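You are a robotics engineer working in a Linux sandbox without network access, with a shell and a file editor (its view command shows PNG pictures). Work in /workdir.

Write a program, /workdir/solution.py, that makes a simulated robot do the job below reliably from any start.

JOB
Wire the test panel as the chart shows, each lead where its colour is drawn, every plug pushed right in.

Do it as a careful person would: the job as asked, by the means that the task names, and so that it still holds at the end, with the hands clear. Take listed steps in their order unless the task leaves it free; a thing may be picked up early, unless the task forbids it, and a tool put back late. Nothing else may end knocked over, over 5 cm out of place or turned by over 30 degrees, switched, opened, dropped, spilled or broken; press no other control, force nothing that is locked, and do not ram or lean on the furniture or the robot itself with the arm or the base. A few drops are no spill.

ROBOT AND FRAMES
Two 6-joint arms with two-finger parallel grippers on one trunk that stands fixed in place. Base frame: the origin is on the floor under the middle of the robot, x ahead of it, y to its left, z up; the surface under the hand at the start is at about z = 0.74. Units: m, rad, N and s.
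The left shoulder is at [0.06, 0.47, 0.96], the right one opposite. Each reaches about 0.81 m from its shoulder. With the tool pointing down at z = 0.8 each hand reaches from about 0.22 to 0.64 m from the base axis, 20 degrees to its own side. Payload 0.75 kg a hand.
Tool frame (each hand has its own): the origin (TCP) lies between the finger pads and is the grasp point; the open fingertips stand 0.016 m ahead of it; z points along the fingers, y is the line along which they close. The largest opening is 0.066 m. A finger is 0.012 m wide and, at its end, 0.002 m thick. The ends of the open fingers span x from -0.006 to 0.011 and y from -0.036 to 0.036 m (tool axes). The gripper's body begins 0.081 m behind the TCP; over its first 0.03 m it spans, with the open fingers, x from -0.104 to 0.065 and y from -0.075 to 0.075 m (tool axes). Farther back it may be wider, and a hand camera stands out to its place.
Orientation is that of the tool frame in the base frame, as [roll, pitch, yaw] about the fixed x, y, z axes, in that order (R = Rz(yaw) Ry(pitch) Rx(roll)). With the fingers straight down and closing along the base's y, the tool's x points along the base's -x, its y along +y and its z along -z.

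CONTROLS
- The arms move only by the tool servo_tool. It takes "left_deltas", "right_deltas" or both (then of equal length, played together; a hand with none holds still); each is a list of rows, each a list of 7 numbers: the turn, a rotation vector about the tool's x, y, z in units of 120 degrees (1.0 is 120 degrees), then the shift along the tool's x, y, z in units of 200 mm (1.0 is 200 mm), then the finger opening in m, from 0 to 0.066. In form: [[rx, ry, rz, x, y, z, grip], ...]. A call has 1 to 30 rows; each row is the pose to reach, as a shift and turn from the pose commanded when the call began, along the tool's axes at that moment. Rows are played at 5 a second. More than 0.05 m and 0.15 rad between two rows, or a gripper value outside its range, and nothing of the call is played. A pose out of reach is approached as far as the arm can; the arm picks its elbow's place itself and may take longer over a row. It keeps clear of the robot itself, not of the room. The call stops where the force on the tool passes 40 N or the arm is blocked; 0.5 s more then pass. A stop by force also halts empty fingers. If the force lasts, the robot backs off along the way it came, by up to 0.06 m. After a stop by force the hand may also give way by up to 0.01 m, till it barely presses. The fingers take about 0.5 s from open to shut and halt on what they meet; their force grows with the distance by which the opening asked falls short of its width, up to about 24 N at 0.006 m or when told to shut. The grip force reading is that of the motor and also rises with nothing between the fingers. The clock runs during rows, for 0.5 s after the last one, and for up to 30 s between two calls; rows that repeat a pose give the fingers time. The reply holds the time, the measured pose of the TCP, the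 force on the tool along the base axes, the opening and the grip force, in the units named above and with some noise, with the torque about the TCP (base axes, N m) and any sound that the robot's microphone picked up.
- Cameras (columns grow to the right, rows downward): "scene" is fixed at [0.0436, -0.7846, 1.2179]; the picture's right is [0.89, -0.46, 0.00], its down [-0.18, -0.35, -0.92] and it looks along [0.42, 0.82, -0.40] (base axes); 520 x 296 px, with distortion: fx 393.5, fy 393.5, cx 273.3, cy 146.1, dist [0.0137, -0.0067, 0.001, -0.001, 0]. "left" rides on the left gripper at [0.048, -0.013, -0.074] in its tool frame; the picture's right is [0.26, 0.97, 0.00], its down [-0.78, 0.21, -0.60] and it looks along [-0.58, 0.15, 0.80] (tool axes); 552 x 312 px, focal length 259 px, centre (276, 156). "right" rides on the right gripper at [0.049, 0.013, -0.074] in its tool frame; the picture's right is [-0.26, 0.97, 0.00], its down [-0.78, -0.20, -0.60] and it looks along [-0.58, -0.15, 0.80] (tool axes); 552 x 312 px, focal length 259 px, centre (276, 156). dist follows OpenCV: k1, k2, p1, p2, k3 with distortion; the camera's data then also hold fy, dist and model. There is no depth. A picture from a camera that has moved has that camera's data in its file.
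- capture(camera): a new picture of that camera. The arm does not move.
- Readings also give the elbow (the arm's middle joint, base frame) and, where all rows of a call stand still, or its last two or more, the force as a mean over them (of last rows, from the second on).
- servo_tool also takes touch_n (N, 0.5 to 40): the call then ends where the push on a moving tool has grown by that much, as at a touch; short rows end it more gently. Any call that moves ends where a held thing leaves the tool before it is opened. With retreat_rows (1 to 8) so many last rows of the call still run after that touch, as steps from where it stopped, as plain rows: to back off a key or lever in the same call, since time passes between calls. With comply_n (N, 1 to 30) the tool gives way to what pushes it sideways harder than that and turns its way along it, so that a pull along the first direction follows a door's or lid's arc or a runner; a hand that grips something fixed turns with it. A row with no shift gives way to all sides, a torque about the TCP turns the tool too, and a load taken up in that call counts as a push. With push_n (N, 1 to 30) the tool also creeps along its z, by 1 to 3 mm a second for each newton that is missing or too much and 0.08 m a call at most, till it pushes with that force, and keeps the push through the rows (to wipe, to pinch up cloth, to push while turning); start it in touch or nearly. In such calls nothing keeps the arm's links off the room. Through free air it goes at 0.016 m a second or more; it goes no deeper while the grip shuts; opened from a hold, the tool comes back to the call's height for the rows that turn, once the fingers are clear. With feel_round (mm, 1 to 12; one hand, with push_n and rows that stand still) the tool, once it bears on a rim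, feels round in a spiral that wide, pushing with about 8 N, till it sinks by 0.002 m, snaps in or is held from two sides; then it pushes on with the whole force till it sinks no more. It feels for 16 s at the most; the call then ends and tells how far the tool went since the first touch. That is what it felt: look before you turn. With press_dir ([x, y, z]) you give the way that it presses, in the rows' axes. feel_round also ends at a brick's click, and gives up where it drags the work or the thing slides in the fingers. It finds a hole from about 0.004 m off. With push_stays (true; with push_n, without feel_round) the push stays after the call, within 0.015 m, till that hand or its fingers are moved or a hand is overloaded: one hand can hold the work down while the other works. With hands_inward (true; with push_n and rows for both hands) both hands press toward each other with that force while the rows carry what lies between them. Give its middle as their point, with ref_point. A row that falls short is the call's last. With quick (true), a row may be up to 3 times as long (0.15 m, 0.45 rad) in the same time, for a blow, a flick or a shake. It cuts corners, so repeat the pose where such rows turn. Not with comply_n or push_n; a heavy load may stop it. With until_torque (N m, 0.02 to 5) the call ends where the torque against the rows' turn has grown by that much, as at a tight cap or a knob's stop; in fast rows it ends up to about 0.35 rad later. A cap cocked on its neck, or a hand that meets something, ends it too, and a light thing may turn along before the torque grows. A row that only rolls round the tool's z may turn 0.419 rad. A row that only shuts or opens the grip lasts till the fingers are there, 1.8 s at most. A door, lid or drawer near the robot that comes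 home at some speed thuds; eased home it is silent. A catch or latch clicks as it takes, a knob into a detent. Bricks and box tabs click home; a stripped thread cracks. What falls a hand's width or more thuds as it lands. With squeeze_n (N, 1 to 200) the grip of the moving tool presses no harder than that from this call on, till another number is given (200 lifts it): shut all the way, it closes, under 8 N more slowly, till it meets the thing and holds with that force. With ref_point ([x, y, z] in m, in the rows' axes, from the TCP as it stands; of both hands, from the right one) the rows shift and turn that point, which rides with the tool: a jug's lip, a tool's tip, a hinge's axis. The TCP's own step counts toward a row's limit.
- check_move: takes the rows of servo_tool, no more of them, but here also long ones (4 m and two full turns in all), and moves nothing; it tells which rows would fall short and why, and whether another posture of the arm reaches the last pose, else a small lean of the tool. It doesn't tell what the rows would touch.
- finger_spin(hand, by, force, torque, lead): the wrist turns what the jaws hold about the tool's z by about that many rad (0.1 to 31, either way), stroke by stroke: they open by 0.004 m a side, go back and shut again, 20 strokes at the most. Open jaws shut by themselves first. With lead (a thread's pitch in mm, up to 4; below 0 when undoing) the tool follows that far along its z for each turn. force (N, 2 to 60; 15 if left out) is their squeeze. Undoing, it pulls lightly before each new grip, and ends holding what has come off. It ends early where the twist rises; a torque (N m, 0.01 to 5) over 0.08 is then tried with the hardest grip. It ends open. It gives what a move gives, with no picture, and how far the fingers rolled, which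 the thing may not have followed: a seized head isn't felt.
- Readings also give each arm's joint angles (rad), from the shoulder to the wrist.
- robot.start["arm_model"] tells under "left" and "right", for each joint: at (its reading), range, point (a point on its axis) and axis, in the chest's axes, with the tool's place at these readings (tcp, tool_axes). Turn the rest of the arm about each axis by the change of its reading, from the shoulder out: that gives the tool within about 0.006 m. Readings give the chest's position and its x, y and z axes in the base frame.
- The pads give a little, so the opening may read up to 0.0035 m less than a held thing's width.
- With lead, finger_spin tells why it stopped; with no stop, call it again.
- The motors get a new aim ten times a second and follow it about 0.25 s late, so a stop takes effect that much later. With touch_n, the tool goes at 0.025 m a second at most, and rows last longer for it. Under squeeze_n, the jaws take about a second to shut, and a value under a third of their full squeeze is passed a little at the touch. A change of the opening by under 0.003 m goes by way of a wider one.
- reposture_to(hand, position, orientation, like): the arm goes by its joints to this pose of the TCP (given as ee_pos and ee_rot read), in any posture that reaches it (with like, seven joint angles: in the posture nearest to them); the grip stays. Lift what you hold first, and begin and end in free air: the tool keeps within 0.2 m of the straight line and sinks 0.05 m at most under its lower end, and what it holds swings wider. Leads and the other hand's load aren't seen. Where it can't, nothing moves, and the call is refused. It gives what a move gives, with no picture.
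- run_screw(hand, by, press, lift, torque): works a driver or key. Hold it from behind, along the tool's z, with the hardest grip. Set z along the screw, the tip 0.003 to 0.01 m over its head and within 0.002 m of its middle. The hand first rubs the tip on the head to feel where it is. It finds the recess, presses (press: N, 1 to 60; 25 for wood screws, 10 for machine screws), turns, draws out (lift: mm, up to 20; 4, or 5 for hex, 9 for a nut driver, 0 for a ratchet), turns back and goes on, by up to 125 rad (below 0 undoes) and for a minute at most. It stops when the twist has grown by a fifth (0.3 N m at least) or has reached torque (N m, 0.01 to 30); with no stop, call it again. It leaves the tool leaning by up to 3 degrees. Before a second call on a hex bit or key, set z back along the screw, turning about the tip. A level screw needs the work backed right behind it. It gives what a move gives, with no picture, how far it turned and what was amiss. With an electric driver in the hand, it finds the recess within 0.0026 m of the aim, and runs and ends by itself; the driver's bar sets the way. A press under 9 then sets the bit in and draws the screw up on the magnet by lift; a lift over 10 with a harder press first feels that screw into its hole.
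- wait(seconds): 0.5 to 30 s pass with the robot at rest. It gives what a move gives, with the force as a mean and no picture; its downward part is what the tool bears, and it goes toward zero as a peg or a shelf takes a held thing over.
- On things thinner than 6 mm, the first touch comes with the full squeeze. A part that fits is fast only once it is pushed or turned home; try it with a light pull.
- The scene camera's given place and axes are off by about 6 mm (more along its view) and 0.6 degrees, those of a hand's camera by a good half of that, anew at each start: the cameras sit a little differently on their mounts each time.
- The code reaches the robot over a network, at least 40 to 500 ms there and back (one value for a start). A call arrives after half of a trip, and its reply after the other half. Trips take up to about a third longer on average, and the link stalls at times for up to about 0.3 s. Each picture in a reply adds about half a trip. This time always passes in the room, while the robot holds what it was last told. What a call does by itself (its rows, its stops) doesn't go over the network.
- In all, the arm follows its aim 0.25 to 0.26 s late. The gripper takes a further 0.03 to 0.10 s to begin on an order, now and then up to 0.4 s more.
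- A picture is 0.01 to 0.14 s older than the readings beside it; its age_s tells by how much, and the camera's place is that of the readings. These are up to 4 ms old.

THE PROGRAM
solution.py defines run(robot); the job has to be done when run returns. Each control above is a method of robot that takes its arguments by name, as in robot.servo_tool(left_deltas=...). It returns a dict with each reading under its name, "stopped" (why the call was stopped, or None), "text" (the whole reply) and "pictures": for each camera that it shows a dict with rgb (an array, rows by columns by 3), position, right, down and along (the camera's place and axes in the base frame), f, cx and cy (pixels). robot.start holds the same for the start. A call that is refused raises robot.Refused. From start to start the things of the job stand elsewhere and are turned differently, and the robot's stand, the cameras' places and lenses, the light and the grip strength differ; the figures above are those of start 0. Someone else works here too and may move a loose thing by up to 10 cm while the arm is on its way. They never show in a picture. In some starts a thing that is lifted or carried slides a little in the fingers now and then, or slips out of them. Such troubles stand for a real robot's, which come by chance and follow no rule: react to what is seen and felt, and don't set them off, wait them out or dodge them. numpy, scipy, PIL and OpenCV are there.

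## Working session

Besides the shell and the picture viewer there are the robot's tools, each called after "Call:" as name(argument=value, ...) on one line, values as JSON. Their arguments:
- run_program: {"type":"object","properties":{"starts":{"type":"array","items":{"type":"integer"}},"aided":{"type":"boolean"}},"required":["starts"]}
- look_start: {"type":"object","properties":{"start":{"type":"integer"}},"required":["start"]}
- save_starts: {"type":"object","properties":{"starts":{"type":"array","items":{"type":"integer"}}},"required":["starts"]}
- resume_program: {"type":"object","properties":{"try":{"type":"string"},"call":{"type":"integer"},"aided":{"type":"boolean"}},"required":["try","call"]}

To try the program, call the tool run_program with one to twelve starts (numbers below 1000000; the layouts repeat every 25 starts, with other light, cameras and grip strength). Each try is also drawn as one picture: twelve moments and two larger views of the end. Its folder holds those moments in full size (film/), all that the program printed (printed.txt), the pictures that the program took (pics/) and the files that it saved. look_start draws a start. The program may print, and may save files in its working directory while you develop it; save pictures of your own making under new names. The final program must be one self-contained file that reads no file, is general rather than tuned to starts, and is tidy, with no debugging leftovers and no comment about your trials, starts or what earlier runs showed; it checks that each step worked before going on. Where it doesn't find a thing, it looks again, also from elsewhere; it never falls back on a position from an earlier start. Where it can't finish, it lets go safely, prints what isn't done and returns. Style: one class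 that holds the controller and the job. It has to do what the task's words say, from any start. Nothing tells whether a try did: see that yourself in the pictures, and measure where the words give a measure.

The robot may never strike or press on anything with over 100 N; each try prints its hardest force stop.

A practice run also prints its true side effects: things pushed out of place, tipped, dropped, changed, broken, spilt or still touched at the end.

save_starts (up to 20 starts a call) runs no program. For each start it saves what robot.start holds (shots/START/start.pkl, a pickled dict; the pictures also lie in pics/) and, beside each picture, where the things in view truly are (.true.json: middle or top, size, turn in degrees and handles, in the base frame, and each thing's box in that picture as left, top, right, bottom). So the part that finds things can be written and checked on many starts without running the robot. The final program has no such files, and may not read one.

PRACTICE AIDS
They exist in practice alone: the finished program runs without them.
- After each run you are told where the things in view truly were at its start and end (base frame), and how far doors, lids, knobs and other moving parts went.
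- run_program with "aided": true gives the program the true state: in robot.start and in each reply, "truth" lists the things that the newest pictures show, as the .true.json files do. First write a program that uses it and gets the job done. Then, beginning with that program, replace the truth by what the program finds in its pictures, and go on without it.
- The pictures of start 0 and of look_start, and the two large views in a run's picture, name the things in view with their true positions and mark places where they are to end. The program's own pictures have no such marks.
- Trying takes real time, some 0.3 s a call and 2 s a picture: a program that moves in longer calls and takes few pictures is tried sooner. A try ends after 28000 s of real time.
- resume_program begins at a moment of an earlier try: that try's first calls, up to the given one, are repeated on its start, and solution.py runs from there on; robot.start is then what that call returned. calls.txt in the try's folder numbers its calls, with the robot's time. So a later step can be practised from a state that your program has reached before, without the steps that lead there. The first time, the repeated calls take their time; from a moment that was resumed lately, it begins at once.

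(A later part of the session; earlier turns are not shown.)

```bash
cd /workdir && sed -n 700,1130p wiring.py
```

```text
        else:
            self.travel({arm.name: q})

    def look_from(self, arm, position, axes):
        """Takes a picture from a pose, or from the nearest one toward the shoulder in reach."""
        inward = unit((arm.shoulder - position) * [1, 1, 0])
        while not self.postures(arm, position, axes) and position @ inward < arm.shoulder @ inward:
            position = position + 0.01 * inward
        self.swing(arm, self.posture(arm, position, axes, EASY))
        return self.look(arm)

    def survey(self):
        """Finds the panel, calibrates both arms on it and maps its print."""
        views = []

        def glance(arm, position, axes):
            view = self.look_from(arm, position, axes)
            view.rings = self.match_rings(view)
            views.append(view)
            self.note("glance", arm.name, view.rings and view.rings[0])
            return view

        left, right = self.arms["left"], self.arms["right"]
        self.park(right)
        for x, y in ((0.36, 0.05), (0.40, 0.12), (0.32, -0.03), (0.30, 0.15), (0.26, 0.05)):
            view = glance(left, np.array([x, y, 0.98]), leaning(-45, 0))
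            if view.rings:
                break
        else:
            raise Trouble("the panel was not found")
        numbers, uv = view.rings
        self.panel = least_squares(
            lambda x: (self.project(view, self.on_panel(SOCKETS[numbers], x)) - uv).ravel(),
            np.r_[self.on_level(view, uv, 0.8)[0].mean(axis=0), 0]).x
        for arm in (left, right):
            for azimuth, tilt, up, offset in ((10, 15, False, (-0.12, 0.02, 0.14)),
                                              (45, 5, False, (-0.06, 0.07, 0.14)),
                                              (75, 15, False, (-0.02, 0.12, 0.13)),
                                              (100, 20, True, (-0.01, 0.0, 0.16)),
                                              (90, 45, True, (0.01, 0.07, 0.15))):
                glance(arm, self.panel[:3] + np.array(offset) * [1, arm.side, 1],
                       leaning(-arm.side * azimuth, tilt, up))
            self.park(arm)
        self.calibrate(views)
        self.learn_white(views)
        self.learn_texture([view for view in views if view.rings])
        return views

    # ---------------------------------------------------------------------- chart

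    def learn_white(self, views):
        """Takes each camera's colour cast from the panel's white face."""
        points = self.on_panel(self.face_points()[::8, ::8])
        for arm in self.arms.values():
            pixels = []
            for view in views:
                if view.arm is arm:
                    uv = self.project(view, points)
                    pixels.append(sample(view.rgb, uv)[self.inside(view, uv)])
            pixels = np.vstack(pixels)
            pixels = pixels[(pixels.min(axis=1) > 130) & (pixels.max(axis=1) < 245)]
            arm.white = np.median(pixels / pixels.mean(axis=1, keepdims=True), axis=0).astype(np.float32)

    def chart_dots(self, view):
        """The colours drawn on the chart's sockets, for those that a picture shows."""
        tint = view.smooth / view.arm.white
        strong = (np.ptp(tint, axis=2) > 0.2 * tint.max(axis=2) + 10).astype(np.uint8)
        strong = cv2.morphologyEx(strong, cv2.MORPH_OPEN, cv2.getStructuringElement(cv2.MORPH_ELLIPSE, (7, 7)))
        _, _, stats, pixels = cv2.connectedComponentsWithStats(strong)
        pixels = pixels[(stats[:, 2:4].max(axis=1) < 26) & (stats[:, 4] > 0.6 * stats[:, 2] * stats[:, 3])]
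        board = about_z(self.panel[3]) @ about_y(-1.1)
        rays = self.rays(view, pixels) @ board
        behind = (self.on_panel(np.array([FACE[0] + 0.05, 0, 0])) - view.position) @ board[:, 2]
        ahead = rays[:, 2] < -0.3
        flat = (rays[ahead] * behind / rays[ahead, 2:]) @ [1, 1j, 0]
        match = self.match_layout(flat, pixels[ahead], 0.7, 2.0)
        if not match or len(match[0]) < 9:
            return {}
        covered = cv2.dilate(self.finger_mask(view).astype(np.float32), np.ones((9, 9)))
        around = np.array([(u, v) for u in (-1.5, 0, 1.5) for v in (-1.5, 0, 1.5)])
        paper = np.percentile(sample(view.grey, match[1][:, None] + 8 * around), 85)
        return {number: np.median(sample(view.rgb, uv + around), axis=0) / view.arm.white * 230 / paper
                for number, uv in enumerate(match[2])
                if self.inside(view, uv, 6) and sample(covered, uv) == 0}

    def read_chart(self):
        """Reads from the chart which two sockets each colour joins."""
        seen = {}
        for hand, azimuth, tilt, offset in (
                ("left", 0, 25, (-0.04, 0.05, 0.18)), ("left", -20, 40, (-0.06, 0.06, 0.17)),
                ("left", -20, 30, (-0.04, 0.12, 0.19)), ("left", -10, 35, (-0.08, 0.0, 0.2)),
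                ("right", 20, 40, (-0.06, -0.06, 0.17)), ("right", 0, 25, (-0.04, -0.05, 0.18))):
            arm = self.take_turn(hand)
            view = self.look_from(arm, self.on_panel(np.array(offset)), leaning(azimuth, tilt))
            for number, colour in self.chart_dots(view).items():
                seen.setdefault(number, []).append(colour)
            if len(seen) < len(SOCKETS):
                continue
            colours = {number: np.median(seen[number], axis=0) for number in seen}
            gaps = sorted((np.linalg.norm(colours[a] - colours[b]), a, b)
                          for a in colours for b in colours if a < b)
            self.leads = []
            for gap, a, b in gaps:
                if gap < 40 and a in colours and b in colours:
                    colour = (colours.pop(a) + colours.pop(b)) / 2
                    self.leads.append(SimpleNamespace(sockets=(a, b), colour=colour.astype(np.float32),
                                                      place=None))
            if not colours:
                return
        raise Trouble("the chart could not be read")

    def take_turn(self, hand):
        """Moves the other arm out of this one's way."""
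        for arm in self.arms.values():
            if arm.name != hand and arm.side * self.tool(arm)[0][1] < 0.35:
                self.park(arm)
        return self.arms[hand]

    # ---------------------------------------------------------------------- plugs

    def outline(self, view, tip, axis):
        """Pixels, outward normals and weights of the outline of plugs (the axis points rearward)."""
        along, radius, angle, end, weight = OUTLINE.T
        tip, axis = tip[..., None, :], axis[..., None, :]
        ahead = ((view.position - tip) * axis).sum(axis=-1)
        toward = view.position - tip - ahead[..., None] * axis
        distance = np.linalg.norm(toward, axis=-1)
        toward = toward / distance[..., None]
        aside = np.cross(axis, toward)
        angle = np.where(end == 0, np.sign(angle) * np.arccos(np.minimum(radius / distance, 1)),
                         np.where(end * (ahead - along) > 0, np.pi - angle, angle))[..., None]
        radial = np.cos(angle) * toward + np.sin(angle) * aside
        points = tip + along[:, None] * axis + radius[:, None] * radial
        tangent = np.where(end[:, None] == 0, axis, np.cross(axis, radial))
        uv = self.project(view, points)
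        normals = unit((self.project(view, points + 1e-4 * tangent) - uv)[..., ::-1] * [1, -1] + 1e-9)
        outward = uv - self.project(view, tip + np.clip(along - end, PIN + 0.008, BARREL - 0.008)[:, None] * axis)
        outward = np.where(end[:, None] == 0, self.project(view, points + 1e-4 * radial) - uv, outward)
        normals *= np.sign((normals * outward).sum(axis=-1, keepdims=True))
        past = np.clip(along, PIN, BARREL) - along
        hidden = (past * (ahead - along) > 0) & (np.abs(past) * distance < RADIUS * np.abs(ahead - along))
        return uv, normals, weight * ~hidden * self.inside(view, uv, 2)

    def outline_score(self, view, tip, axis, reach=1.5):
        """How much of such an outline the picture shows, from 0 to 1."""
        uv, normals, weights = self.outline(view, tip, axis)
        step = np.linalg.norm(sample(view.smooth, uv + reach * normals)
                              - sample(view.smooth, uv - reach * normals), axis=-1)
        return (weights * step / (step + 25)).sum(axis=-1) / OUTLINE[:, 4].sum()

    def fit_plug(self, views, tip, axis, spread):
        """Moves a guessed plug onto the edges in pictures.

        The spread is that of the barrel's middle and of the axis, as a 6 x 6 matrix.
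        """
        start = np.r_[tip + MIDDLE * axis, axis]
        prior = np.linalg.inv(spread + 1e-12 * np.eye(6))
        prior[3:, 3:] += 1e4 * np.outer(axis, axis)
        state, steps = start.copy(), np.arange(-6, 6.01, 0.5)
        for softness in (3.0, 2.0, 1.5, 1.0, 0.8, 0.6, 0.6):
            trials = state + np.vstack([np.zeros(6), 1e-5 * np.eye(6)])
            axes = unit(trials[:, 3:])
            information, pull, support = prior.copy(), prior @ (start - state), []
            for view in views:
                uv, normals, weights = self.outline(view, trials[:, :3] - MIDDLE * axes, axes)
                jacobian = ((uv[1:] - uv[0]) * normals[0]).sum(axis=-1).T / 1e-5
                profile = sample(view.smooth, uv[0, :, None] + steps[:, None] * normals[0, :, None])
                slope = np.linalg.norm(profile[:, 2:] - profile[:, :-2], axis=-1)
                peak = (slope[:, 1:-1] >= slope[:, 2:]) & (slope[:, 1:-1] >= slope[:, :-2])
                merit = peak * np.sqrt(slope[:, 1:-1]) * np.exp(-0.25 * (steps[2:-2] / softness) ** 2)
                best = merit.argmax(axis=1)
                a, b, c = (slope[np.arange(len(best)), best + k] for k in range(3))
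                gaps = steps[best + 2] + np.clip(0.25 * (c - a) / (2 * b - a - c + 1e-6), -0.25, 0.25)
                sure = weights[0] * b ** 2 / (b ** 2 + 50) / (1 + (gaps / softness) ** 2) ** 2
                information += jacobian.T * sure @ jacobian / softness ** 2
                pull += jacobian.T @ (sure * gaps) / softness ** 2
                support.append(sure.sum() / OUTLINE[:, 4].sum())
            state += np.linalg.solve(information, pull)
        axis = unit(state[3:])
        return SimpleNamespace(tip=state[:3] - MIDDLE * axis, middle=state[:3], axis=axis,
                               support=np.array(support), spread=np.linalg.inv(information))

    def likeness(self, view, lead):
        """For each pixel, how much it looks like a lead's colour in some light or shade."""
        if view.misfit is None:
            pixels = view.smooth / view.arm.white
            brightness = pixels.max(axis=2) + 40
            view.misfit = {}
            for other in self.leads:
                colour = other.colour
                shade = np.clip(pixels @ colour / (colour @ colour), 0.4 if colour.min() > 150 else 0.15, 1.25)
                gap = pixels - shade[..., None] * colour
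                gap -= np.clip(gap.mean(axis=2, keepdims=True), 0, 12)
                view.misfit[other.sockets] = np.sqrt(np.einsum("ijk,ijk->ij", gap, gap)) / brightness
        own = view.misfit[lead.sockets]
        rival = np.min([misfit for key, misfit in view.misfit.items() if key != lead.sockets], axis=0)
        like = np.exp(-(own / 0.13) ** 2) / (1 + np.exp(np.clip((own - rival) / 0.02 - 2, -9, 9)))
        return like.astype(np.float32)

    def behind_panel(self, eye, points):
        eye, points = ((p - self.panel[:3]) @ about_z(self.panel[3]) for p in (eye, points))
        share = np.clip(points[..., 2:] / (points[..., 2:] - eye[2] - 1e-9), 0, 1)
        crossing = np.abs(points + share * (eye - points))[..., :2]
        return (points[..., 2] < 0) & (crossing < FACE).all(axis=-1)

    def hidden(self, view, points):
        """Which points a picture cannot show, being outside it or behind a finger or the panel."""
        uv = self.project(view, points)
        return (~self.inside(view, uv, 2) | (sample(view.fingers, uv) > 0)
                | self.behind_panel(view.position, points))

    @staticmethod
    def find_bars(view, like):
        """Short bars of a colour: strength, pixel, angle and width of each, the strongest first."""
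        bars = []
        for width in (9, 12, 16, 21, 28):
            small, tone = (cv2.resize(image, None, fx=8 / width, fy=8 / width, interpolation=cv2.INTER_AREA)
                           for image in (view.smooth, like))
            tone = cv2.blur(tone, (5, 5))
            rows, columns = np.nonzero(tone > 0.35)
            if not len(rows):
                continue
            small = cv2.GaussianBlur(small, (0, 0), 0.8)
            spots = np.c_[columns, rows].astype(np.float32)
            angles = np.arange(12) * np.pi / 12
            strength = []
            for angle in angles:
                along, across = np.array([[np.cos(angle), np.sin(angle)], [-np.sin(angle), np.cos(angle)]])
                offsets = np.array([-3.5, 0, 3.5])[:, None, None] * along + np.array([-6, -2, 2, 6])[:, None] * across
                c = sample(small, spots[:, None, None] + offsets)
                gaps = c[:, :, [0, 0, 3, 3]] - c[:, :, [1, 2, 1, 2]]
                edge = np.sqrt(np.einsum("ijkl,ijkl->ijk", gaps, gaps).min(axis=2))
                strength.append((edge / (edge + 30)).mean(axis=1))
            merit = np.zeros(tone.shape, np.float32)
            merit[rows, columns] = np.max(strength, axis=0) * tone[rows, columns]
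            peaks = ((merit == cv2.dilate(merit, np.ones((7, 7)))) & (merit > 0.12))[rows, columns]
            bars += [(merit[rows[k], columns[k]], (spots[k] + 0.5) * width / 8 - 0.5,
                      angles[np.argmax([row[k] for row in strength])], width) for k in np.nonzero(peaks)[0]]
        return sorted(bars, key=lambda bar: -bar[0])

    def plug_merit(self, views, likes, middle, axis):
        """How well pictures bear out plugs of a colour, one number for each picture."""
        merits = []
        for view, like in zip(views, likes):
            aside = unit(np.cross(axis, view.position - middle))
            spots = np.array([(s, side) for s in (-0.009, 0, 0.009) for side in (-0.003, 0.003)]
                             + [(s - MIDDLE, 0) for s in (0.046, 0.05, 0.055, 0.004, 0.008, 0.011)])
            points = middle[:, None] + spots[:, :1] * axis[:, None] + spots[:, 1:] * aside[:, None]
            tone = sample(like, self.project(view, points))
            merit = tone[:, :6].mean(axis=1) * (self.outline_score(view, middle - MIDDLE * axis, axis)
                                                + 0.2 * (tone[:, 6:9] - tone[:, 9:]).mean(axis=1))
            merits.append(np.where(self.hidden(view, points[:, :6]).mean(axis=1) > 0.4, 0.15, merit))
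        return np.array(merits)

    def find_plugs(self, views, lead, near=None):
        """Finds a lead's plugs, lying loose or else near a place, in pictures from different places."""
        likes = [self.likeness(view, lead) * (view.fingers == 0) for view in views]
        floor = self.panel[2] - PANEL_HEIGHT
        taken = self.on_panel(SOCKETS[list(self.seated)] + [0, 0, MIDDLE - PIN])
        guesses = []
        for view, like in zip(views, likes):
            count = 0
            for _, uv, angle, width in self.find_bars(view, like):
                ray = self.rays(view, uv)
                middles = view.position + ray * (2 * RADIUS * view.f / width * np.arange(0.7, 1.5, 0.015))[:, None]
                local = (middles - self.panel[:3]) @ about_z(self.panel[3])
                low = np.where((np.abs(local[:, :2]) < FACE).all(axis=1), self.panel[2], floor - 0.012)
                keep = (middles[:, 2] > low) & (local[:, 2] < 0.08) & (local[:, 0] < 0.2)
                if near is not None:
                    keep = np.linalg.norm(middles - near, axis=1) < 0.1
                keep &= (np.linalg.norm(middles[:, None] - taken, axis=2) > 0.009).all(axis=1)
                middles = middles[keep]
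                if not len(middles):
                    continue
                tones = sum(np.where(self.hidden(v, middles), 0.4, sample(tone, self.project(v, middles)))
                            for v, tone in zip(views, likes)) - 0.2 * np.abs(middles[:, 2] - floor - RADIUS)
                middles = middles[np.argsort(-tones)[:12]]
                along = self.rays(view, uv + [np.cos(angle), np.sin(angle)]) - ray
                along = unit(along - unit(ray) * (along @ unit(ray)))
                swings = np.radians(np.r_[-60:61:20, 120:241:20])[:, None]
                axes = np.cos(swings) * along + np.sin(swings) * unit(ray)
                axes = axes[axes[:, 2] > -0.5]
                middles, axes = np.repeat(middles, len(axes), axis=0), np.tile(axes, (len(middles), 1))
                merits = self.plug_merit(views, likes, middles, axes).mean(axis=0)
                guesses.append((merits.max(), middles[merits.argmax()], axes[merits.argmax()]))
                count += 1
                if count == 12:
                    break
        plugs = []
        for _, middle, axis in sorted(guesses, key=lambda guess: -guess[0])[:8]:
            trials = [self.refine_plug(views, likes, middle, way * axis, 0.004, 0.2) for way in (1, -1)]
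            plugs.append(max(trials, key=lambda plug: plug.merit))
        found = []
        for plug in sorted(plugs, key=lambda plug: -plug.merit):
            if (np.linalg.norm(plug.middle - taken, axis=1) > 0.009).all() \
                    and all(np.linalg.norm(plug.middle - other.middle) > 0.011 for other in found):
                found.append(plug)
        return found

    def refine_plug(self, views, likes, middle, axis, shift, swing):
        """Searches round a guessed plug, then fits it to the edges."""
        random = np.random.default_rng(0)
        for scale in (1, 0.5):
            middles = middle + scale * shift * random.normal(size=(120, 3)) * (np.arange(120) > 0)[:, None] / 2
            axes = unit(axis + scale * swing * random.normal(size=(120, 3)) * (np.arange(120) > 0)[:, None] / 2)
            best = self.plug_merit(views, likes, middles, axes).mean(axis=0).argmax()
            middle, axis = middles[best], axes[best]
        showing = [view for view in views if not self.hidden(view, middle)] or views
        plug = self.fit_plug(showing, middle - MIDDLE * axis, axis, np.diag([shift] * 3 + [swing] * 3) ** 2)
        plug.merits = self.plug_merit(views, likes, plug.middle[None], plug.axis[None])[:, 0]
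        plug.merit = plug.merits.mean()
        return plug

    def views_of(self, target, hand=None):
        """Yields pictures of a place, each from a direction unlike those before."""
        arm = self.take_turn(hand or ("left" if target[1] > 0 else "right"))
        arm.grip = OPEN
        offset, mounting = self.camera_mount(arm)
        options, sights = [], []
        for azimuth in range(-120, 121, 20):
            for tilt in (-30, -15, 0, 15):
                axes = leaning(azimuth, tilt)
                sight = axes @ mounting @ unit(np.array([0, -0.12, 1]))
                distance = max(0.23, (self.panel[2] + 0.165 - target[2]) / -sight[2])
                position = target - distance * sight - axes @ offset
                q = self.easy_posture(arm, position, axes)
                if q is not None and self.room(position, axes, OPEN)[0] > 0.02:
                    behind = self.behind_panel(target - distance * sight, target - 0.01 * UP)
                    cost = 4 * distance + 2 * behind + 0.3 * self.strain(q)
                    options.append(SimpleNamespace(q=q, sight=sight, cost=cost))
        while options:
            best = min(options, key=lambda option: option.cost + 0.25 * np.abs(option.q - arm.q).max() + sum(
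                4 * max(0.5 - np.linalg.norm(option.sight - sight), 0) for sight in sights))
            options = [option for option in options if option is not best]
            sights.append(best.sight)
            self.travel({arm.name: best.q})
            yield self.look(arm)

    def stations(self):
        """Places on the mat round the panel, the likeliest for a plug first."""
        spots = [(-0.15, 0), (-0.12, 0.22), (0.06, 0.22), (0.06, -0.22), (-0.12, -0.22),
                 (0, 0.07), (0, -0.07), (-0.15, 0.11), (-0.15, -0.11), (-0.03, 0.33), (-0.03, -0.33)]
        heights = [0 if (np.abs(spot) < FACE).all() else -PANEL_HEIGHT for spot in spots]
        return list(self.on_panel(np.c_[spots, heights] + RADIUS * UP))

    def take_stock(self):
        """Notes roughly where each lead lies."""
        merits = {lead.sockets: 0.3 for lead in self.leads}
        for station in self.stations()[:5]:
            views = list(islice(self.views_of(station), 2))
            for lead in self.leads:
                plugs = self.find_plugs(views, lead) if views else []
                self.note("stock", lead.sockets, [(p.middle.round(3).tolist(), float(round(p.merit, 2))) for p in plugs[:3] if p.merit > 0.2])
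                if plugs and plugs[0].merit > merits[lead.sockets]:
                    merits[lead.sockets], lead.place = plugs[0].merit, plugs[0].middle

    def locate(self, lead):
        """Finds a lead's loose plugs where they should be, or else anywhere round the panel."""
        places = self.stations()
        if lead.place is not None:
            places = [lead.place] + sorted(places, key=lambda place: np.linalg.norm(place - lead.place))
        for place in places:
            views = []
            for view in islice(self.views_of(place), 3 if place is lead.place else 2):
                views.append(view)
                if len(views) < 2:
                    continue
                plugs = self.find_plugs(views, lead)
                self.note("found", [(p.middle.round(3).tolist(), p.axis.round(2).tolist(), p.merits.round(2).tolist()) for p in plugs[:3]])
                plugs = [plug for plug in plugs if plug.merit > max(0.4, 0.6 * plugs[0].merit)]
                if plugs:
                    lead.place = plugs[0].middle
                    return plugs[:2], views
        raise Trouble("a plug was not found")

    # ------------------------------------------------------------------- planning

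    def hand_points(self, opening):
        finger = self.skins[0] + [0, opening / 2, 0]
        return np.vstack([finger, finger * [1, -1, 1], self.skins[1]])

    def hand_tree(self, position, axes, opening):
        return cKDTree(position + self.hand_points(opening) @ axes.T)

    def gap(self, tree, position, axes, opening):
        """The distance, up to 0.06 m, of a hand from the points of the other."""
        points = position + self.hand_points(opening)[::2] @ axes.T
        return min(tree.query(points, distance_upper_bound=0.06)[0].min(), 0.06)

    def room(self, position, axes, opening):
        """The hand's room from solid things, and how far it intrudes where cables rise."""
        points = self.hand_points(opening)
        margin = np.interp(points[:, 2], [-0.08, 0.016], [0.003, 0.0])
        points = position + points @ axes.T
        x, y, z = ((points - self.panel[:3]) @ about_z(self.panel[3])).T
        beyond = np.array([np.abs(x) - FACE[0], np.abs(y) - FACE[1], z])
        gaps = [z + PANEL_HEIGHT + 0.001,
                np.linalg.norm(np.maximum(beyond, 0), axis=0) + np.minimum(beyond.max(axis=0), 0),
                np.max([0.9 * (CHART[0] + 0.45 * z - x), np.abs(y) - CHART[1], z - CHART[2]], axis=0)]
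        crowding = 0
        for number in self.seated:
            away = np.hypot(x - SOCKETS[number, 0], y - SOCKETS[number, 1])
            gaps.append(np.hypot(away, np.maximum(z - PLUG + PIN + 0.003, 0)) - RADIUS)
            crowding += np.max(np.clip(1 - away / 0.035, 0, 1) * np.clip((0.085 - z) / 0.04, 0, 1))
        return (np.min(gaps, axis=0) - margin).min(), crowding

    def easy_posture(self, arm, position, axes):
        """The posture for a pose with the wrist bent forward, clear of its limits; or None."""
        return next((q for q in self.postures(arm, position, axes, 0.15) if q[4] > 0.22), None)

    @staticmethod
    def strain(q):
        """A cost for postures near the end of the reach or with a nearly straight wrist."""
        return 3 * max(0.9 - q[2], 0) + 3 * max(0.45 - q[4], 0) + 0.1 * abs(q[3]) + 0.05 * abs(q[5])

    @staticmethod
    def facing(arm, position, tilt, swivel=0):
        """Tool axes with the fingers leaning away from the shoulder, or by a swivel more across."""
        away = position - arm.shoulder
        return leaning(np.degrees(np.arctan2(away[1], away[0])) - arm.side * swivel, tilt)

    @staticmethod
    def grasped(angle, along=MIDDLE):
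        """A plug in the tool frame, its pin turned from the fingers toward the camera by an angle."""
        axis = -np.array([np.sin(np.radians(angle)), 0, np.cos(np.radians(angle))])
        return SimpleNamespace(tip=PINCH - along * axis, axis=axis)

    @staticmethod
    def angle_of(held):
        return np.degrees(np.arctan2(-held.axis[0], -held.axis[2]))
```

```bash
cd /workdir && sed -n 1130,1654p wiring.py
```

```text
    @staticmethod
    def by_pin(held):
        return (PINCH - held.tip) @ held.axis < PIN - 0.004

    @staticmethod
    def upright(held, azimuth):
        """Tool axes that make a held plug vertical, with the fingers leaning toward an azimuth."""
        ahead = unit(UP - held.axis * held.axis[2])
        return about_z(np.radians(azimuth)) @ np.array([ahead, np.cross(held.axis, ahead), held.axis])

    @staticmethod
    def placed(held, position, axes):
        """A held plug in the base frame."""
        tip, axis = position + axes @ held.tip, axes @ held.axis
        return SimpleNamespace(tip=tip, axis=axis, middle=tip + MIDDLE * axis, rear=tip + PLUG * axis)

    def over(self, held, number, azimuth, height):
        """The pose that holds a plug upright with its tip at a height over a socket."""
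        axes = self.upright(held, azimuth)
        return self.on_panel(SOCKETS[number]) + height * UP - axes @ held.tip, axes

    def way_in(self, arm, held, number, chance=0.0):
        """The cost and azimuth of the best way to put a held plug into a socket."""
        ways = [(np.inf, None)]
        for azimuth in range(-120, 121, 5):
            position, axes = self.over(held, number, azimuth, -PIN)
            low = self.easy_posture(arm, position - 0.008 * UP, axes)
            if low is None or self.easy_posture(arm, position + 0.05 * UP, axes) is None:
                continue
            room, crowding = self.room(position + 0.002 * UP, axes, CLEAR)
            if room > -0.004:
                ways.append((self.strain(low) + 0.7 * crowding + 200 * max(0.002 - room, 0)
                             + abs(azimuth + 35 * arm.side) / 150 + chance * self.random.random(), azimuth))
        return min(ways, key=lambda way: way[0])

    def share_out(self, lead):
        """Decides which hand fills which socket of a lead."""
        costs = {(hand, number): self.way_in(self.arms[hand], self.grasped(HANGING), number)[0]
                 + 6 * max(-self.arms[hand].side * SOCKETS[number, 1] - 0.02, 0) for hand in HANDS for number in lead.sockets}
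        hands = min(product(HANDS, repeat=2), key=lambda hands: 1.5 * (hands[0] == hands[1]) + sum(
            min(costs[pair], 50) for pair in zip(hands, lead.sockets)))
        lead.hands = dict(zip(lead.sockets, hands))
        self.note("share", lead.hands, {k: round(float(v), 1) for k, v in costs.items()})

    def duties(self, arm, lead):
        """The free sockets of a lead that an arm is to fill, the farthest from the robot first."""
        return sorted((number for number, hand in lead.hands.items()
                       if hand == arm.name and number not in self.seated), key=lambda n: -SOCKETS[n, 0])

    def misfit(self, arm, held, lead):
        """The cost of going on with a hold: an arm with no socket to fill must hold the pin."""
        numbers = self.duties(arm, lead)
        if not numbers or self.by_pin(held):
            return 0 if not numbers and self.by_pin(held) else np.inf
        return self.way_in(arm, held, numbers[0])[0]

    def best_grasp(self, plug, choices, tree=None, chance=0.0):
        """The best way to take a plug, among choices of an arm, a hold and a cost."""
        grasps = [SimpleNamespace(cost=np.inf)]
        across = unit(np.cross(plug.axis, [1, 0.02, 0.03] if abs(plug.axis[2]) > 0.7 else UP))
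        for arm, held, cost in choices:
            angle = np.radians(self.angle_of(held))
            opening = CLEAR if self.by_pin(held) else AROUND
            for roll in np.radians(range(0, 360, 10)):
                ahead = np.sin(angle) * turn(roll * plug.axis) @ across - np.cos(angle) * plug.axis
                closing = unit(np.cross(plug.axis, ahead))
                axes = np.array([np.cross(closing, ahead), closing, ahead]).T
                position = plug.tip - axes @ held.tip
                retreat = unit(UP - ahead) if tree is None else -ahead
                q = self.easy_posture(arm, position, axes) if ahead[2] < 0.3 else None
                if q is None or self.easy_posture(arm, position + 0.05 * retreat, axes) is None:
                    continue
                room, crowding = self.room(position + 0.002 * UP, axes, opening)
                gap = 0.06 if tree is None else self.gap(tree, position - 0.012 * ahead, axes, opening)
                if room > -0.002 and gap > 0.008:
                    total = (cost + self.strain(q) + 0.5 * crowding + 500 * max(0.001 - room, 0)
                             + 100 * max(0.02 - gap, 0) + (3 if tree is None else 0.5) * closing[2] ** 2
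                             + chance * self.random.random())
                    grasps.append(SimpleNamespace(cost=total, arm=arm, held=held, plug=plug, axes=axes,
                                                  position=position, retreat=retreat, opening=opening))
        return min(grasps, key=lambda grasp: grasp.cost)

    def lookout(self, arm, number, pose):
        """A posture from which an arm sees a socket from the side while the other, at a pose, fills it."""
        worker, socket = self.other(arm), self.on_panel(SOCKETS[number])
        tree = self.hand_tree(pose[0], pose[1], CLEAR)
        first = unit((socket - pose[0] - pose[1] @ worker.mount[0])[:2])
        offset, mounting = self.camera_mount(arm)
        plugs = self.on_panel(SOCKETS[list(self.seated)])
        options = []
        for azimuth, tilt, aside, distance in product(range(-130, 131, 10), (20, 30, 40, 50), (-0.3, 0.3),
                                                      (0.2, 0.24, 0.28)):
            axes = leaning(azimuth, tilt)
            sight = axes @ mounting @ unit(np.array([aside, -0.35, 1]))
            position = socket - distance * sight - axes @ offset
            q = self.easy_posture(arm, position, axes)
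            if q is None or position[2] < socket[2] + 0.075:
                continue
            if arm.held and np.linalg.norm(self.placed(arm.held, position, axes).rear - socket
                                           - (PLUG - PIN) * UP) > SPAN:
                continue
            line = socket + 0.015 * UP - np.linspace(0.02, 0.12, 21)[:, None] * sight
            blocked = (np.linalg.norm((line[:, None] - plugs)[..., :2], axis=2) < 0.012) \
                & (line[:, 2:] < socket[2] + 0.05)
            options.append((self.strain(q) + 2.5 * (first @ unit(sight[:2])) ** 2 + 5 * distance
                            + 0.7 * blocked.any() + 80 * max(0.012 - tree.query(line)[0].min(), 0)
                            + 8 * max(socket[2] + ABOVE - position[2], 0), q, position, axes))
        for _, q, position, axes in sorted(options, key=lambda option: option[0]):
            if self.room(position, axes, arm.grip)[0] > 0.02 and all(
                    self.gap(tree, position - rise * UP, axes, arm.grip) > 0.035 for rise in (0, 0.04, -0.03)):
                return q
        raise Trouble("there is no room for both hands")

    def within_reach(self, arm, position, axes):
        """The posture for a pose, or for the nearest one toward the shoulder."""
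        for share in np.arange(0, 0.6, 0.015):
            q = self.easy_posture(arm, position + share * (arm.shoulder - position) * [1, 1, 0], axes)
            if q is not None:
                return q
        raise Trouble(f"the {arm.name} arm cannot reach {np.round(position, 3)}")

    def shifted(self, arm, q, height, aside=0.0):
        """A posture like a given one, raised to a height and drawn toward the shoulder as need be."""
        position, axes = self.tool_at(arm, q)
        position = np.r_[position[0], position[1] + arm.side * aside, max(position[2], height)]
        for share in np.arange(0, 0.6, 0.015):
            for other in self.postures(arm, position + share * (arm.shoulder - position) * [1, 1, 0], axes, 0.03):
                if other[4] * q[4] > 0 and np.abs(other - q).max() < 2:
                    return other
        return q

    def blend(self, arm, first, last, count):
        """Postures that turn the wrist's joints evenly while the TCP keeps to a straight line."""
        start, end = self.forward(arm, first)[0], self.forward(arm, last)[0]
        path = []
        for share in np.arange(1, count) / count:
            q = first + share * (last - first)
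            for _ in range(3):
                here = self.forward(arm, q)[0]
                jacobian = np.array([self.forward(arm, q + d)[0] - here for d in 1e-4 * np.eye(6)[:3]]).T / 1e-4
                q[:3] += np.linalg.solve(jacobian.T @ jacobian + 0.001 * np.eye(3),
                                         jacobian.T @ (start + share * (end - start) - here))
                q[2] = max(q[2], 0.5)
            path.append(q)
        return path + [last]

    def route(self, stops):
        """Paths through equally many postures for each hand given, which the hands reach together."""
        arms = [self.arms[hand] for hand in stops]
        paths = {hand: [] for hand in stops}
        firsts = [arm.q for arm in arms]
        for lasts in zip(*stops.values()):
            way = max(max(np.abs(b - a).max() / 0.11,
                          np.linalg.norm(self.forward(arm, b)[0] - self.forward(arm, a)[0]) / 0.03)
                      for arm, a, b in zip(arms, firsts, lasts))
            if way > 0.1 or not paths[arms[0].name]:
                for arm, a, b in zip(arms, firsts, lasts):
                    paths[arm.name] += self.blend(arm, a, b, int(way) + 1)
                firsts = lasts
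        return paths

    def clearance(self, paths):
        """The least room that the hands have on paths, from things high up and from each other."""
        least = 0.06
        for k in range(len(next(iter(paths.values())))):
            poses = [(*self.tool_at(arm, paths[arm.name][k] if arm.name in paths else arm.q), arm.grip)
                     for arm in self.arms.values()]
            least = min([least, self.gap(self.hand_tree(*poses[0]), *poses[1]) - 0.01]
                        + [self.room(*pose)[0] for pose in poses if pose[0][2] > self.panel[2] + 0.1])
        return least

    def travel(self, goals, height=ABOVE):
        """Takes hands up, across at a height over the panel's face, and down to postures."""
        tries = []
        for rise, aside in ((0, 0), (0.03, 0), (0, 0.025), (0.03, 0.04), (0.07, 0), (0.12, 0.02)):
            level = self.panel[2] + height + rise
            paths = self.route({hand: [self.shifted(self.arms[hand], q, level, aside)
                                       for q in (self.arms[hand].q, goal)] + [goal]
                                for hand, goal in goals.items()})
            tries.append((self.clearance(paths), paths))
            if tries[-1][0] > 0.012:
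                break
        for hand in goals:
            self.arms[hand].drift = np.zeros(6)
        self.follow(max(tries, key=lambda trial: trial[0])[1])

    # ------------------------------------------------------------------- grasping

    def holds(self, arm):
        """Tells by the fingers' opening whether an arm still has its plug."""
        if arm.held:
            low, high = (0.0015, 0.006) if self.by_pin(arm.held) else (0.007, 0.0135)
            if not low < self.reply[arm.name + "_width"] < high:
                arm.held = None
        return arm.held is not None

    def check_hold(self, arm, view, doubt=0.0):
        """Measures how the plug sits between the fingers, if it is in doubt or has shifted."""
        if not self.holds(arm):
            raise Trouble("a plug is not between the fingers")
        local, held = self.hand_view(view), arm.held
        swing = 6 + doubt
        turns, slides, depths = (grid.ravel() for grid in np.meshgrid(
            np.arange(-swing, swing + 0.1, 3), np.arange(-0.006, 0.0061, 0.0005), np.arange(-0.002, 0.0021, 0.001)))
        angles = np.radians(self.angle_of(held) + turns)
        axes = -np.c_[np.sin(angles), 0 * angles, np.cos(angles)]
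        tips = (held.tip + MIDDLE * held.axis + (slides[:, None] - MIDDLE) * axes
                + depths[:, None] * np.cross(axes, [0, 1, 0]))
        best = (self.outline_score(local, tips, axes, 1.0) - 0.03 * (turns / swing) ** 2
                - 3 * np.abs(slides) - 10 * np.abs(depths)).argmax()
        fit = self.fit_plug([local], tips[best], axes[best],
                            np.diag([0.001, 0.0004, 0.001, 0.035, 0.015, 0.035]) ** 2)
        marks = np.array([[0], [PIN], [BARREL]])
        shift = np.abs(self.project(local, fit.tip + marks * fit.axis)
                       - self.project(local, held.tip + marks * held.axis))[:, 1].max()
        self.note("hold", 1000 * fit.tip, self.angle_of(fit), fit.support, "was", 1000 * held.tip, self.angle_of(held), shift)
        if fit.support[0] > 0.2 and (doubt or shift > 3):
            arm.held = fit
        return arm.held is fit

    def take(self, grasp, lead, views):
        """Grasps a plug from a few centimetres off, looking at it again on the way."""
        arm, axes, plug = grasp.arm, grasp.axes, grasp.plug
        for distance in (0.015, 0.0, 0.0, 0.0):
            view = self.look(arm)
            likes = [self.likeness(v, lead) for v in [view] + views]
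            seen = self.refine_plug([view] + views, likes, plug.middle, plug.axis, 0.004, 0.06)
            seen = self.fit_plug([view], seen.tip, seen.axis, np.diag([0.002] * 3 + [0.03] * 3) ** 2)
            merit = self.plug_merit([view], likes, seen.middle[None], seen.axis[None])[0, 0]
            position, now = self.tool(arm)
            held = SimpleNamespace(tip=now.T @ (seen.tip - position), axis=now.T @ seen.axis)
            miss = held.tip - grasp.held.tip + (PINCH - grasp.held.tip) @ grasp.held.axis * (held.axis - grasp.held.axis)
            self.note("plug", seen.middle, seen.axis, seen.support, merit, 1000 * (seen.middle - plug.middle), "miss", 1000 * miss)
            if merit < 0.25:
                raise Trouble("a plug is not where it was seen")
            pinch = seen.tip + (PINCH - grasp.held.tip) @ grasp.held.axis * seen.axis
            turned = turn(np.cross(axes @ grasp.held.axis, seen.axis)) @ axes
            if distance and self.easy_posture(arm, pinch - turned @ PINCH, turned) is not None and self.room(
                    pinch - turned @ PINCH + 0.002 * UP, turned, grasp.opening)[0] > 0.0005:
                axes = turned
            goal = pinch - axes @ PINCH
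            goal[2] += max(0, self.panel[2] - PANEL_HEIGHT - (goal + axes @ (FINGER[2] * [1, 0, 1]))[2])
            plug, views = seen, []
            if np.linalg.norm(now.T @ (goal - position) * [1, 0.5, 1]) < 0.002:
                break
            self.line(arm, goal + distance * grasp.retreat, axes, speed=0.05)
        else:
            raise Trouble("the fingers did not get round a plug")
        self.note("width", self.set_grip(arm, 0.0))
        arm.held = SimpleNamespace(tip=held.tip * [1, 0, 1], axis=unit(held.axis * [1, 0, 1]))
        if not self.holds(arm):
            raise Trouble("the fingers missed a plug")
< truncated lines 254-256 >
...em back."""
        self.line(arm, self.tool(arm)[0] + 0.001 * UP, push=0)
        self.set_grip(arm, CLEAR)
        arm.held = None
        position, axes = self.tool(arm)
        self.line(arm, position + 0.045 * unit(0.4 * UP - axes[:, 2]), speed=0.08)

    def pick_up(self, lead):
        """Takes a lead that lies loose by one of its plugs."""
        plugs, views = self.locate(lead)
        choices = [(arm, held, min(self.misfit(arm, held, lead), 4) + abs(self.angle_of(held) - 45) / 100)
                   for arm in self.arms.values() for held in map(self.grasped, (38, 45, 52, 65, 78, 90, 105))]
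        grasp = min((self.best_grasp(plug, choices, chance=0.5 * lead.mishaps) for plug in plugs),
                    key=lambda grasp: grasp.cost)
        if grasp.cost == np.inf:
            raise Trouble("a lead lies where no hand can take it")
        self.note("pick", lead.sockets, grasp.arm.name, grasp.cost, self.angle_of(grasp.held), grasp.axes[:, 2])
        arm = self.take_turn(grasp.arm.name)
        arm.grip = grasp.opening
        self.travel({arm.name: self.easy_posture(arm, grasp.position + 0.05 * grasp.retreat, grasp.axes)})
        self.take(grasp, lead, views)
        self.line(arm, self.tool(arm)[0] + 0.03 * UP)
        self.check_hold(arm, self.look(arm), 3)

    def meeting_place(self):
        """Where a plug is held out for a hand to take: over the panel's front edge, in reach of both."""
        return np.array([np.clip(self.panel[0] - FACE[0], 0.34, 0.38), 0, self.panel[2] + 0.125])

    def beside(self, arm):
        """A posture next to the meeting place."""
        position = self.meeting_place() + [0, 0.07 * arm.side, 0.04]
        return self.within_reach(arm, position, self.facing(arm, position, 45))

    def hang(self, arm):
        """Lifts a lead by one plug till the other hangs at the meeting place."""
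        other, place = self.other(arm), self.meeting_place()
        position = place + [-0.02, -0.01 * arm.side, 0.245]
        top = self.within_reach(arm, position, self.facing(arm, position, 55))
        top[5] = 0.6
        if other.held:
            self.travel({each.name: self.beside(each) for each in (arm, other)})
            axes = self.facing(other, place, min(self.angle_of(other.held), 55))
            self.follow(self.route({
                arm.name: [self.shifted(arm, arm.q, place[2] + 0.19), top],
                other.name: [self.shifted(other, other.q, 0), self.within_reach(other, place, axes)]}))
            self.let_go(other)
        else:
            if other.side * self.tool(other)[0][1] < 0.15:
                self.park(other)
            here = self.tool(arm)[0]
            high = np.r_[min(here[0], 0.45), here[1], position[2]]
            turned = self.within_reach(arm, high, self.facing(arm, high, 55))
            turned[5] = top[5]
            self.follow(self.route({arm.name: [self.shifted(arm, arm.q, self.panel[2] + ABOVE), turned, top]}))
        return SimpleNamespace(tip=place - MIDDLE * UP, middle=place, axis=UP)

    def hold_out(self, arm, lead):
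        """Holds a plug by its pin where the other hand can best take it."""
        taker, place = self.other(arm), self.meeting_place()
        anchor = self.on_panel(SOCKETS[next(n for n in lead.sockets if n in self.seated)]) + (PLUG - PIN) * UP
        way = np.linalg.norm((place - anchor)[:2])
        place = place + (anchor - place) * [1, 1, 0] * max(1 - 0.13 / way, 0)
        options = []
        for tilt, swivel in product((45, 60, 75, 90), (-40, -20, 0, 20, 40, 60)):
            axes = self.facing(arm, place, tilt, swivel)
            position = place - axes @ (arm.held.tip + MIDDLE * arm.held.axis)
            q = self.easy_posture(arm, position, axes)
            if q is not None and self.room(position, axes, 0)[0] > 0.02:
                plug = self.placed(arm.held, position, axes)
                grasp = self.best_grasp(plug, self.wanted(taker, lead, (40,)), self.hand_tree(position, axes, 0.004))
                options.append((self.strain(q) + min(grasp.cost, 50) + 0.3 * lead.mishaps * self.random.random(),
                                q, plug))
        if not options:
            raise Trouble("there is no place to hand a plug over")
        _, q, plug = min(options, key=lambda option: option[0])
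        self.travel({arm.name: q, taker.name: self.shifted(taker, self.beside(taker), 0, max(
            taker.side * place[1], 0) + 0.08)})
        return plug

    def wanted(self, arm, lead, angles):
        """The holds that an arm can go on with, as choices for a grasp."""
        holds = [self.grasped(angle) for angle in angles] if self.duties(arm, lead) \
            else [self.grasped(85, PIN_HOLD)]
        return [(arm, held, min(self.misfit(arm, held, lead), 10)) for held in holds]

    def take_from(self, holder, lead, expected, angles):
        """Has the other hand find and take a plug that an arm holds out or lets hang."""
        arm = self.other(holder)
        choices = self.wanted(arm, lead, angles)
        tree = self.hand_tree(*self.tool(holder), self.reply[holder.name + "_width"])
        grasp = self.best_grasp(expected, choices, tree)
        if grasp.cost == np.inf:
            raise Trouble("a plug cannot be handed over")
        arm.grip, views, plugs = OPEN, [], []
        for aside, back in ((0.03, 0.1), (-0.03, 0.1), (0, 0.15)):
            q = self.within_reach(arm, expected.middle + grasp.axes @ [0.03, aside, -back - PINCH[2]], grasp.axes)
            self.travel({arm.name: q}, 0 if views else ABOVE)
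            views.append(self.look(arm))
            if len(views) > 1:
                plugs = [plug for plug in self.find_plugs(views, lead, expected.middle)
                         if plug.merit > 0.3 and plug.axis @ expected.axis > 0.5]
                self.note("in air", [(p.middle.round(3).tolist(), p.axis.round(2).tolist(), p.merits.round(2).tolist()) for p in plugs[:2]])
            if plugs:
                break
        else:
            raise Trouble("a plug was not seen in the air")
        grasp = self.best_grasp(plugs[0], choices, tree, 0.2 * lead.mishaps)
        if grasp.cost == np.inf:
            raise Trouble("a plug cannot be handed over")
        self.note("air grasp", arm.name, grasp.cost, self.angle_of(grasp.held), grasp.axes[:, 2])
        arm.grip = grasp.opening
        self.travel({arm.name: self.easy_posture(arm, grasp.position + 0.05 * grasp.retreat, grasp.axes)}, 0)
        self.take(grasp, lead, views)

    def unplug(self, lead, number):
        """Pulls a plug out again, so as to get at the other end of its lead."""
        arm, held = self.take_turn(lead.hands[number]), self.grasped(45)
        del self.seated[number]
        try:
            azimuth = self.way_in(arm, held, number, 0.2 * lead.mishaps)[1]
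            arm.grip = CLEAR
            position, axes = self.over(held, number, azimuth, -PIN)
            self.travel({arm.name: self.within_reach(arm, position + 0.045 * unit(0.4 * UP - axes[:, 2]), axes)})
            for back in (0.015, 0, 0):
                self.look(arm)
                self.line(arm, position - back * axes[:, 2], axes, speed=0.05)
            self.set_grip(arm, 0.0)
            arm.held = held
            self.check_hold(arm, self.look(arm), 3)
            for pull in (6, 12):
                self.line(arm, self.tool(arm)[0] + 0.022 * UP, speed=0.03, push=-pull)
                if self.tool(arm)[0][2] > position[2] + PIN:
                    return self.check_hold(arm, self.look(arm), 6)
            raise Trouble("a plug did not come out")
        except Trouble:
            self.seated[number] = lead
            self.let_go(arm)
            raise

    # ------------------------------------------------------------------ inserting

    def measure_hold(self, arm):
        """Measures how the plug sits between the fingers with both cameras."""
        views = [self.look(arm), self.look(self.other(arm))]
        self.check_hold(arm, views[0])
        if not all(view.fixed for view in views):
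            return self.note("no stereo", [view.fixed for view in views])
        position, axes = self.tool(arm)
        plug = self.placed(arm.held, position, axes)
        for _ in range(2):
            plug = self.fit_plug(views, plug.tip, plug.axis, np.diag([0.002] * 3 + [0.06] * 3) ** 2)
        held = SimpleNamespace(tip=axes.T @ (plug.tip - position), axis=axes.T @ plug.axis)
        self.note("stereo", 1000 * held.tip, self.angle_of(held), plug.support, "moved", 1000 * (held.tip - arm.held.tip))
        if plug.support.min() > 0.12:
            arm.held = held

    def tip_from(self, arm, number):
        return self.placed(arm.held, *self.tool(arm)).tip - self.on_panel(SOCKETS[number])

    def dip(self, arm, number, azimuth, offset):
        """Lines the pin up with a socket and lowers it by the shoulder alone; tells if it went in."""
        slope = self.jacobian(arm, arm.q, arm.held.tip)[:3, 1]
        height = self.tip_from(arm, number)[2]
        for tolerance in np.linspace(0.0005, 0.0012, 12):
            height = 0.009 if height < 0.0025 else min(height - 0.001, 0.007)
            position, axes = self.over(arm.held, number, azimuth, 0)
            self.line(arm, position + offset + slope * height / slope[2], axes, speed=0.05)
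            tip = self.tip_from(arm, number)
            height, miss = tip[2], np.linalg.norm(tip - offset - slope * tip[2] / slope[2])
            if miss < tolerance and height < 0.0085:
                break
        self.note("hover", 1000 * tip, 1000 * miss, 1000 * tolerance)
        change = np.array([0, -(height + 0.0055) / slope[2], 0, 0, 0, 0])
        self.follow({arm.name: [arm.q + share * change for share in (0.33, 0.66, 1)]}, hold=2, push=0)
        self.note("dip", 1000 * self.tip_from(arm, number), self.reply[arm.name + "_ft_force"])
        return self.tip_from(arm, number)[2] < -0.0027

    def push_home(self, arm, number, azimuth):
        """Pushes a plug whose pin is in the socket's mouth; tells if it snapped in."""
        snaps = self.snaps
        for depth, push in ((0.011, 0), (0.014, 3), (0.016, 7), (0.016, 11), (0.016, 14)):
            self.line(arm, *self.over(arm.held, number, azimuth, -depth), speed=0.02, push=push)
            if self.snaps == snaps and push < 10:
                self.check_hold(arm, self.look(arm))
            tip = self.tip_from(arm, number)
            self.note("push", push, 1000 * tip, self.reply[arm.name + "_ft_force"])
            if tip[2] > -0.005 or np.linalg.norm(tip[:2]) > 0.004 or (self.snaps > snaps and push > 10):
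                break
        return self.snaps > snaps

    def insert(self, arm, lead, number):
        """Guides the held plug into a socket, with the other hand's camera looking on, and lets go."""
        other = self.other(arm)
        azimuth = self.way_in(arm, arm.held, number, 0.2 * lead.mishaps)[1]
        goals = {arm.name: self.within_reach(arm, *self.over(arm.held, number, azimuth, 0.03)),
                 other.name: self.lookout(other, number, self.over(arm.held, number, azimuth, 0))}
        self.note("insert", number, arm.name, azimuth)
        if self.tool(other)[0][2] > self.tool(arm)[0][2] + 0.15 or self.tool(arm)[0][2] > self.tool(other)[0][2] + 0.15:
            self.follow(self.route({each.name: [self.shifted(each, each.q, 0, 0.04), self.beside(each)]
                                    for each in (arm, other)}))
        self.travel(goals)
        self.check_hold(arm, self.look(arm), 3)
        for attempt in range(8):
            self.line(arm, *self.over(arm.held, number, azimuth, 0.012), speed=0.06, push=0 if attempt else None)
            self.measure_hold(arm)
            offset = 0.0009 * (attempt > 2) * np.array([np.cos(2.4 * attempt), np.sin(2.4 * attempt), 0])
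            if self.dip(arm, number, azimuth, offset) and self.push_home(arm, number, azimuth):
                self.seated[number] = lead
                return self.let_go(arm)
            self.line(arm, self.tool(arm)[0] + (0.008 - self.tip_from(arm, number)[2]) * UP, speed=0.05, push=0)
        lead.regrasp = arm.name
        raise Trouble("a plug did not go into its socket")

    # ------------------------------------------------------------------------ job

    def advance(self, lead):
        """Does the next step toward connecting a lead."""
        done = [number for number in lead.sockets if number in self.seated]
        holders = [arm for arm in self.arms.values() if self.holds(arm)]
        unfit = [arm for arm in holders
                 if lead.regrasp == arm.name or self.misfit(arm, arm.held, lead) == np.inf]
        lead.regrasp = None
        if not holders:
            self.unplug(lead, done[0]) if done else self.pick_up(lead)
        elif done and unfit:
            self.let_go(unfit[0])
        elif done and self.by_pin(holders[0].held):
            giver = holders[0]
            self.take_from(giver, lead, self.hold_out(giver, lead), (30, 40, 48))
            self.let_go(giver)
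        elif not done and (unfit or len(holders) == 1):
            holder = holders[0] if len(holders) == 1 else self.other(unfit[0])
            self.take_from(holder, lead, self.hang(holder), (HANGING,))
        else:
            number, arm = min(((number, arm) for arm in holders for number in self.duties(arm, lead)),
                              key=lambda pair: -SOCKETS[pair[0], 0])
            self.insert(arm, lead, number)

    def recover(self):
        """Opens the hands that hold nothing and lifts those that are low."""
        for arm in self.arms.values():
            try:
                if not self.holds(arm) and arm.grip < CLEAR:
                    self.set_grip(arm, CLEAR)
                position, axes = self.tool(arm)
                if position[2] < self.panel[2] + 0.06 or not arm.held:
                    self.line(arm, position + 0.04 * unit(UP - 0.5 * axes[:, 2] * (not arm.held)), push=0)
            except Trouble as trouble:
                self.note(trouble)

    def connect(self, lead):
        """Seats both plugs of a lead, taking up the work again after a mishap."""
        self.share_out(lead)
        lead.mishaps, lead.regrasp = 0, None
        for _ in range(30):
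            if all(number in self.seated for number in lead.sockets) or lead.mishaps > 8:
                return
            try:
                self.advance(lead)
            except Trouble as trouble:
                self.note("TROUBLE", trouble)
                lead.mishaps += 1
                self.recover()
            self.mark(lead.sockets)

    def order(self, lead):
        """Sorts leads from the far row to the near one, short ones first, and those in front before those aside."""
        first, second = SOCKETS[list(lead.sockets)]
        return (-max(first[0], second[0]), round(np.linalg.norm(first - second), 1),
                1 if lead.place is None else abs(lead.place[1] - self.panel[1]))
```

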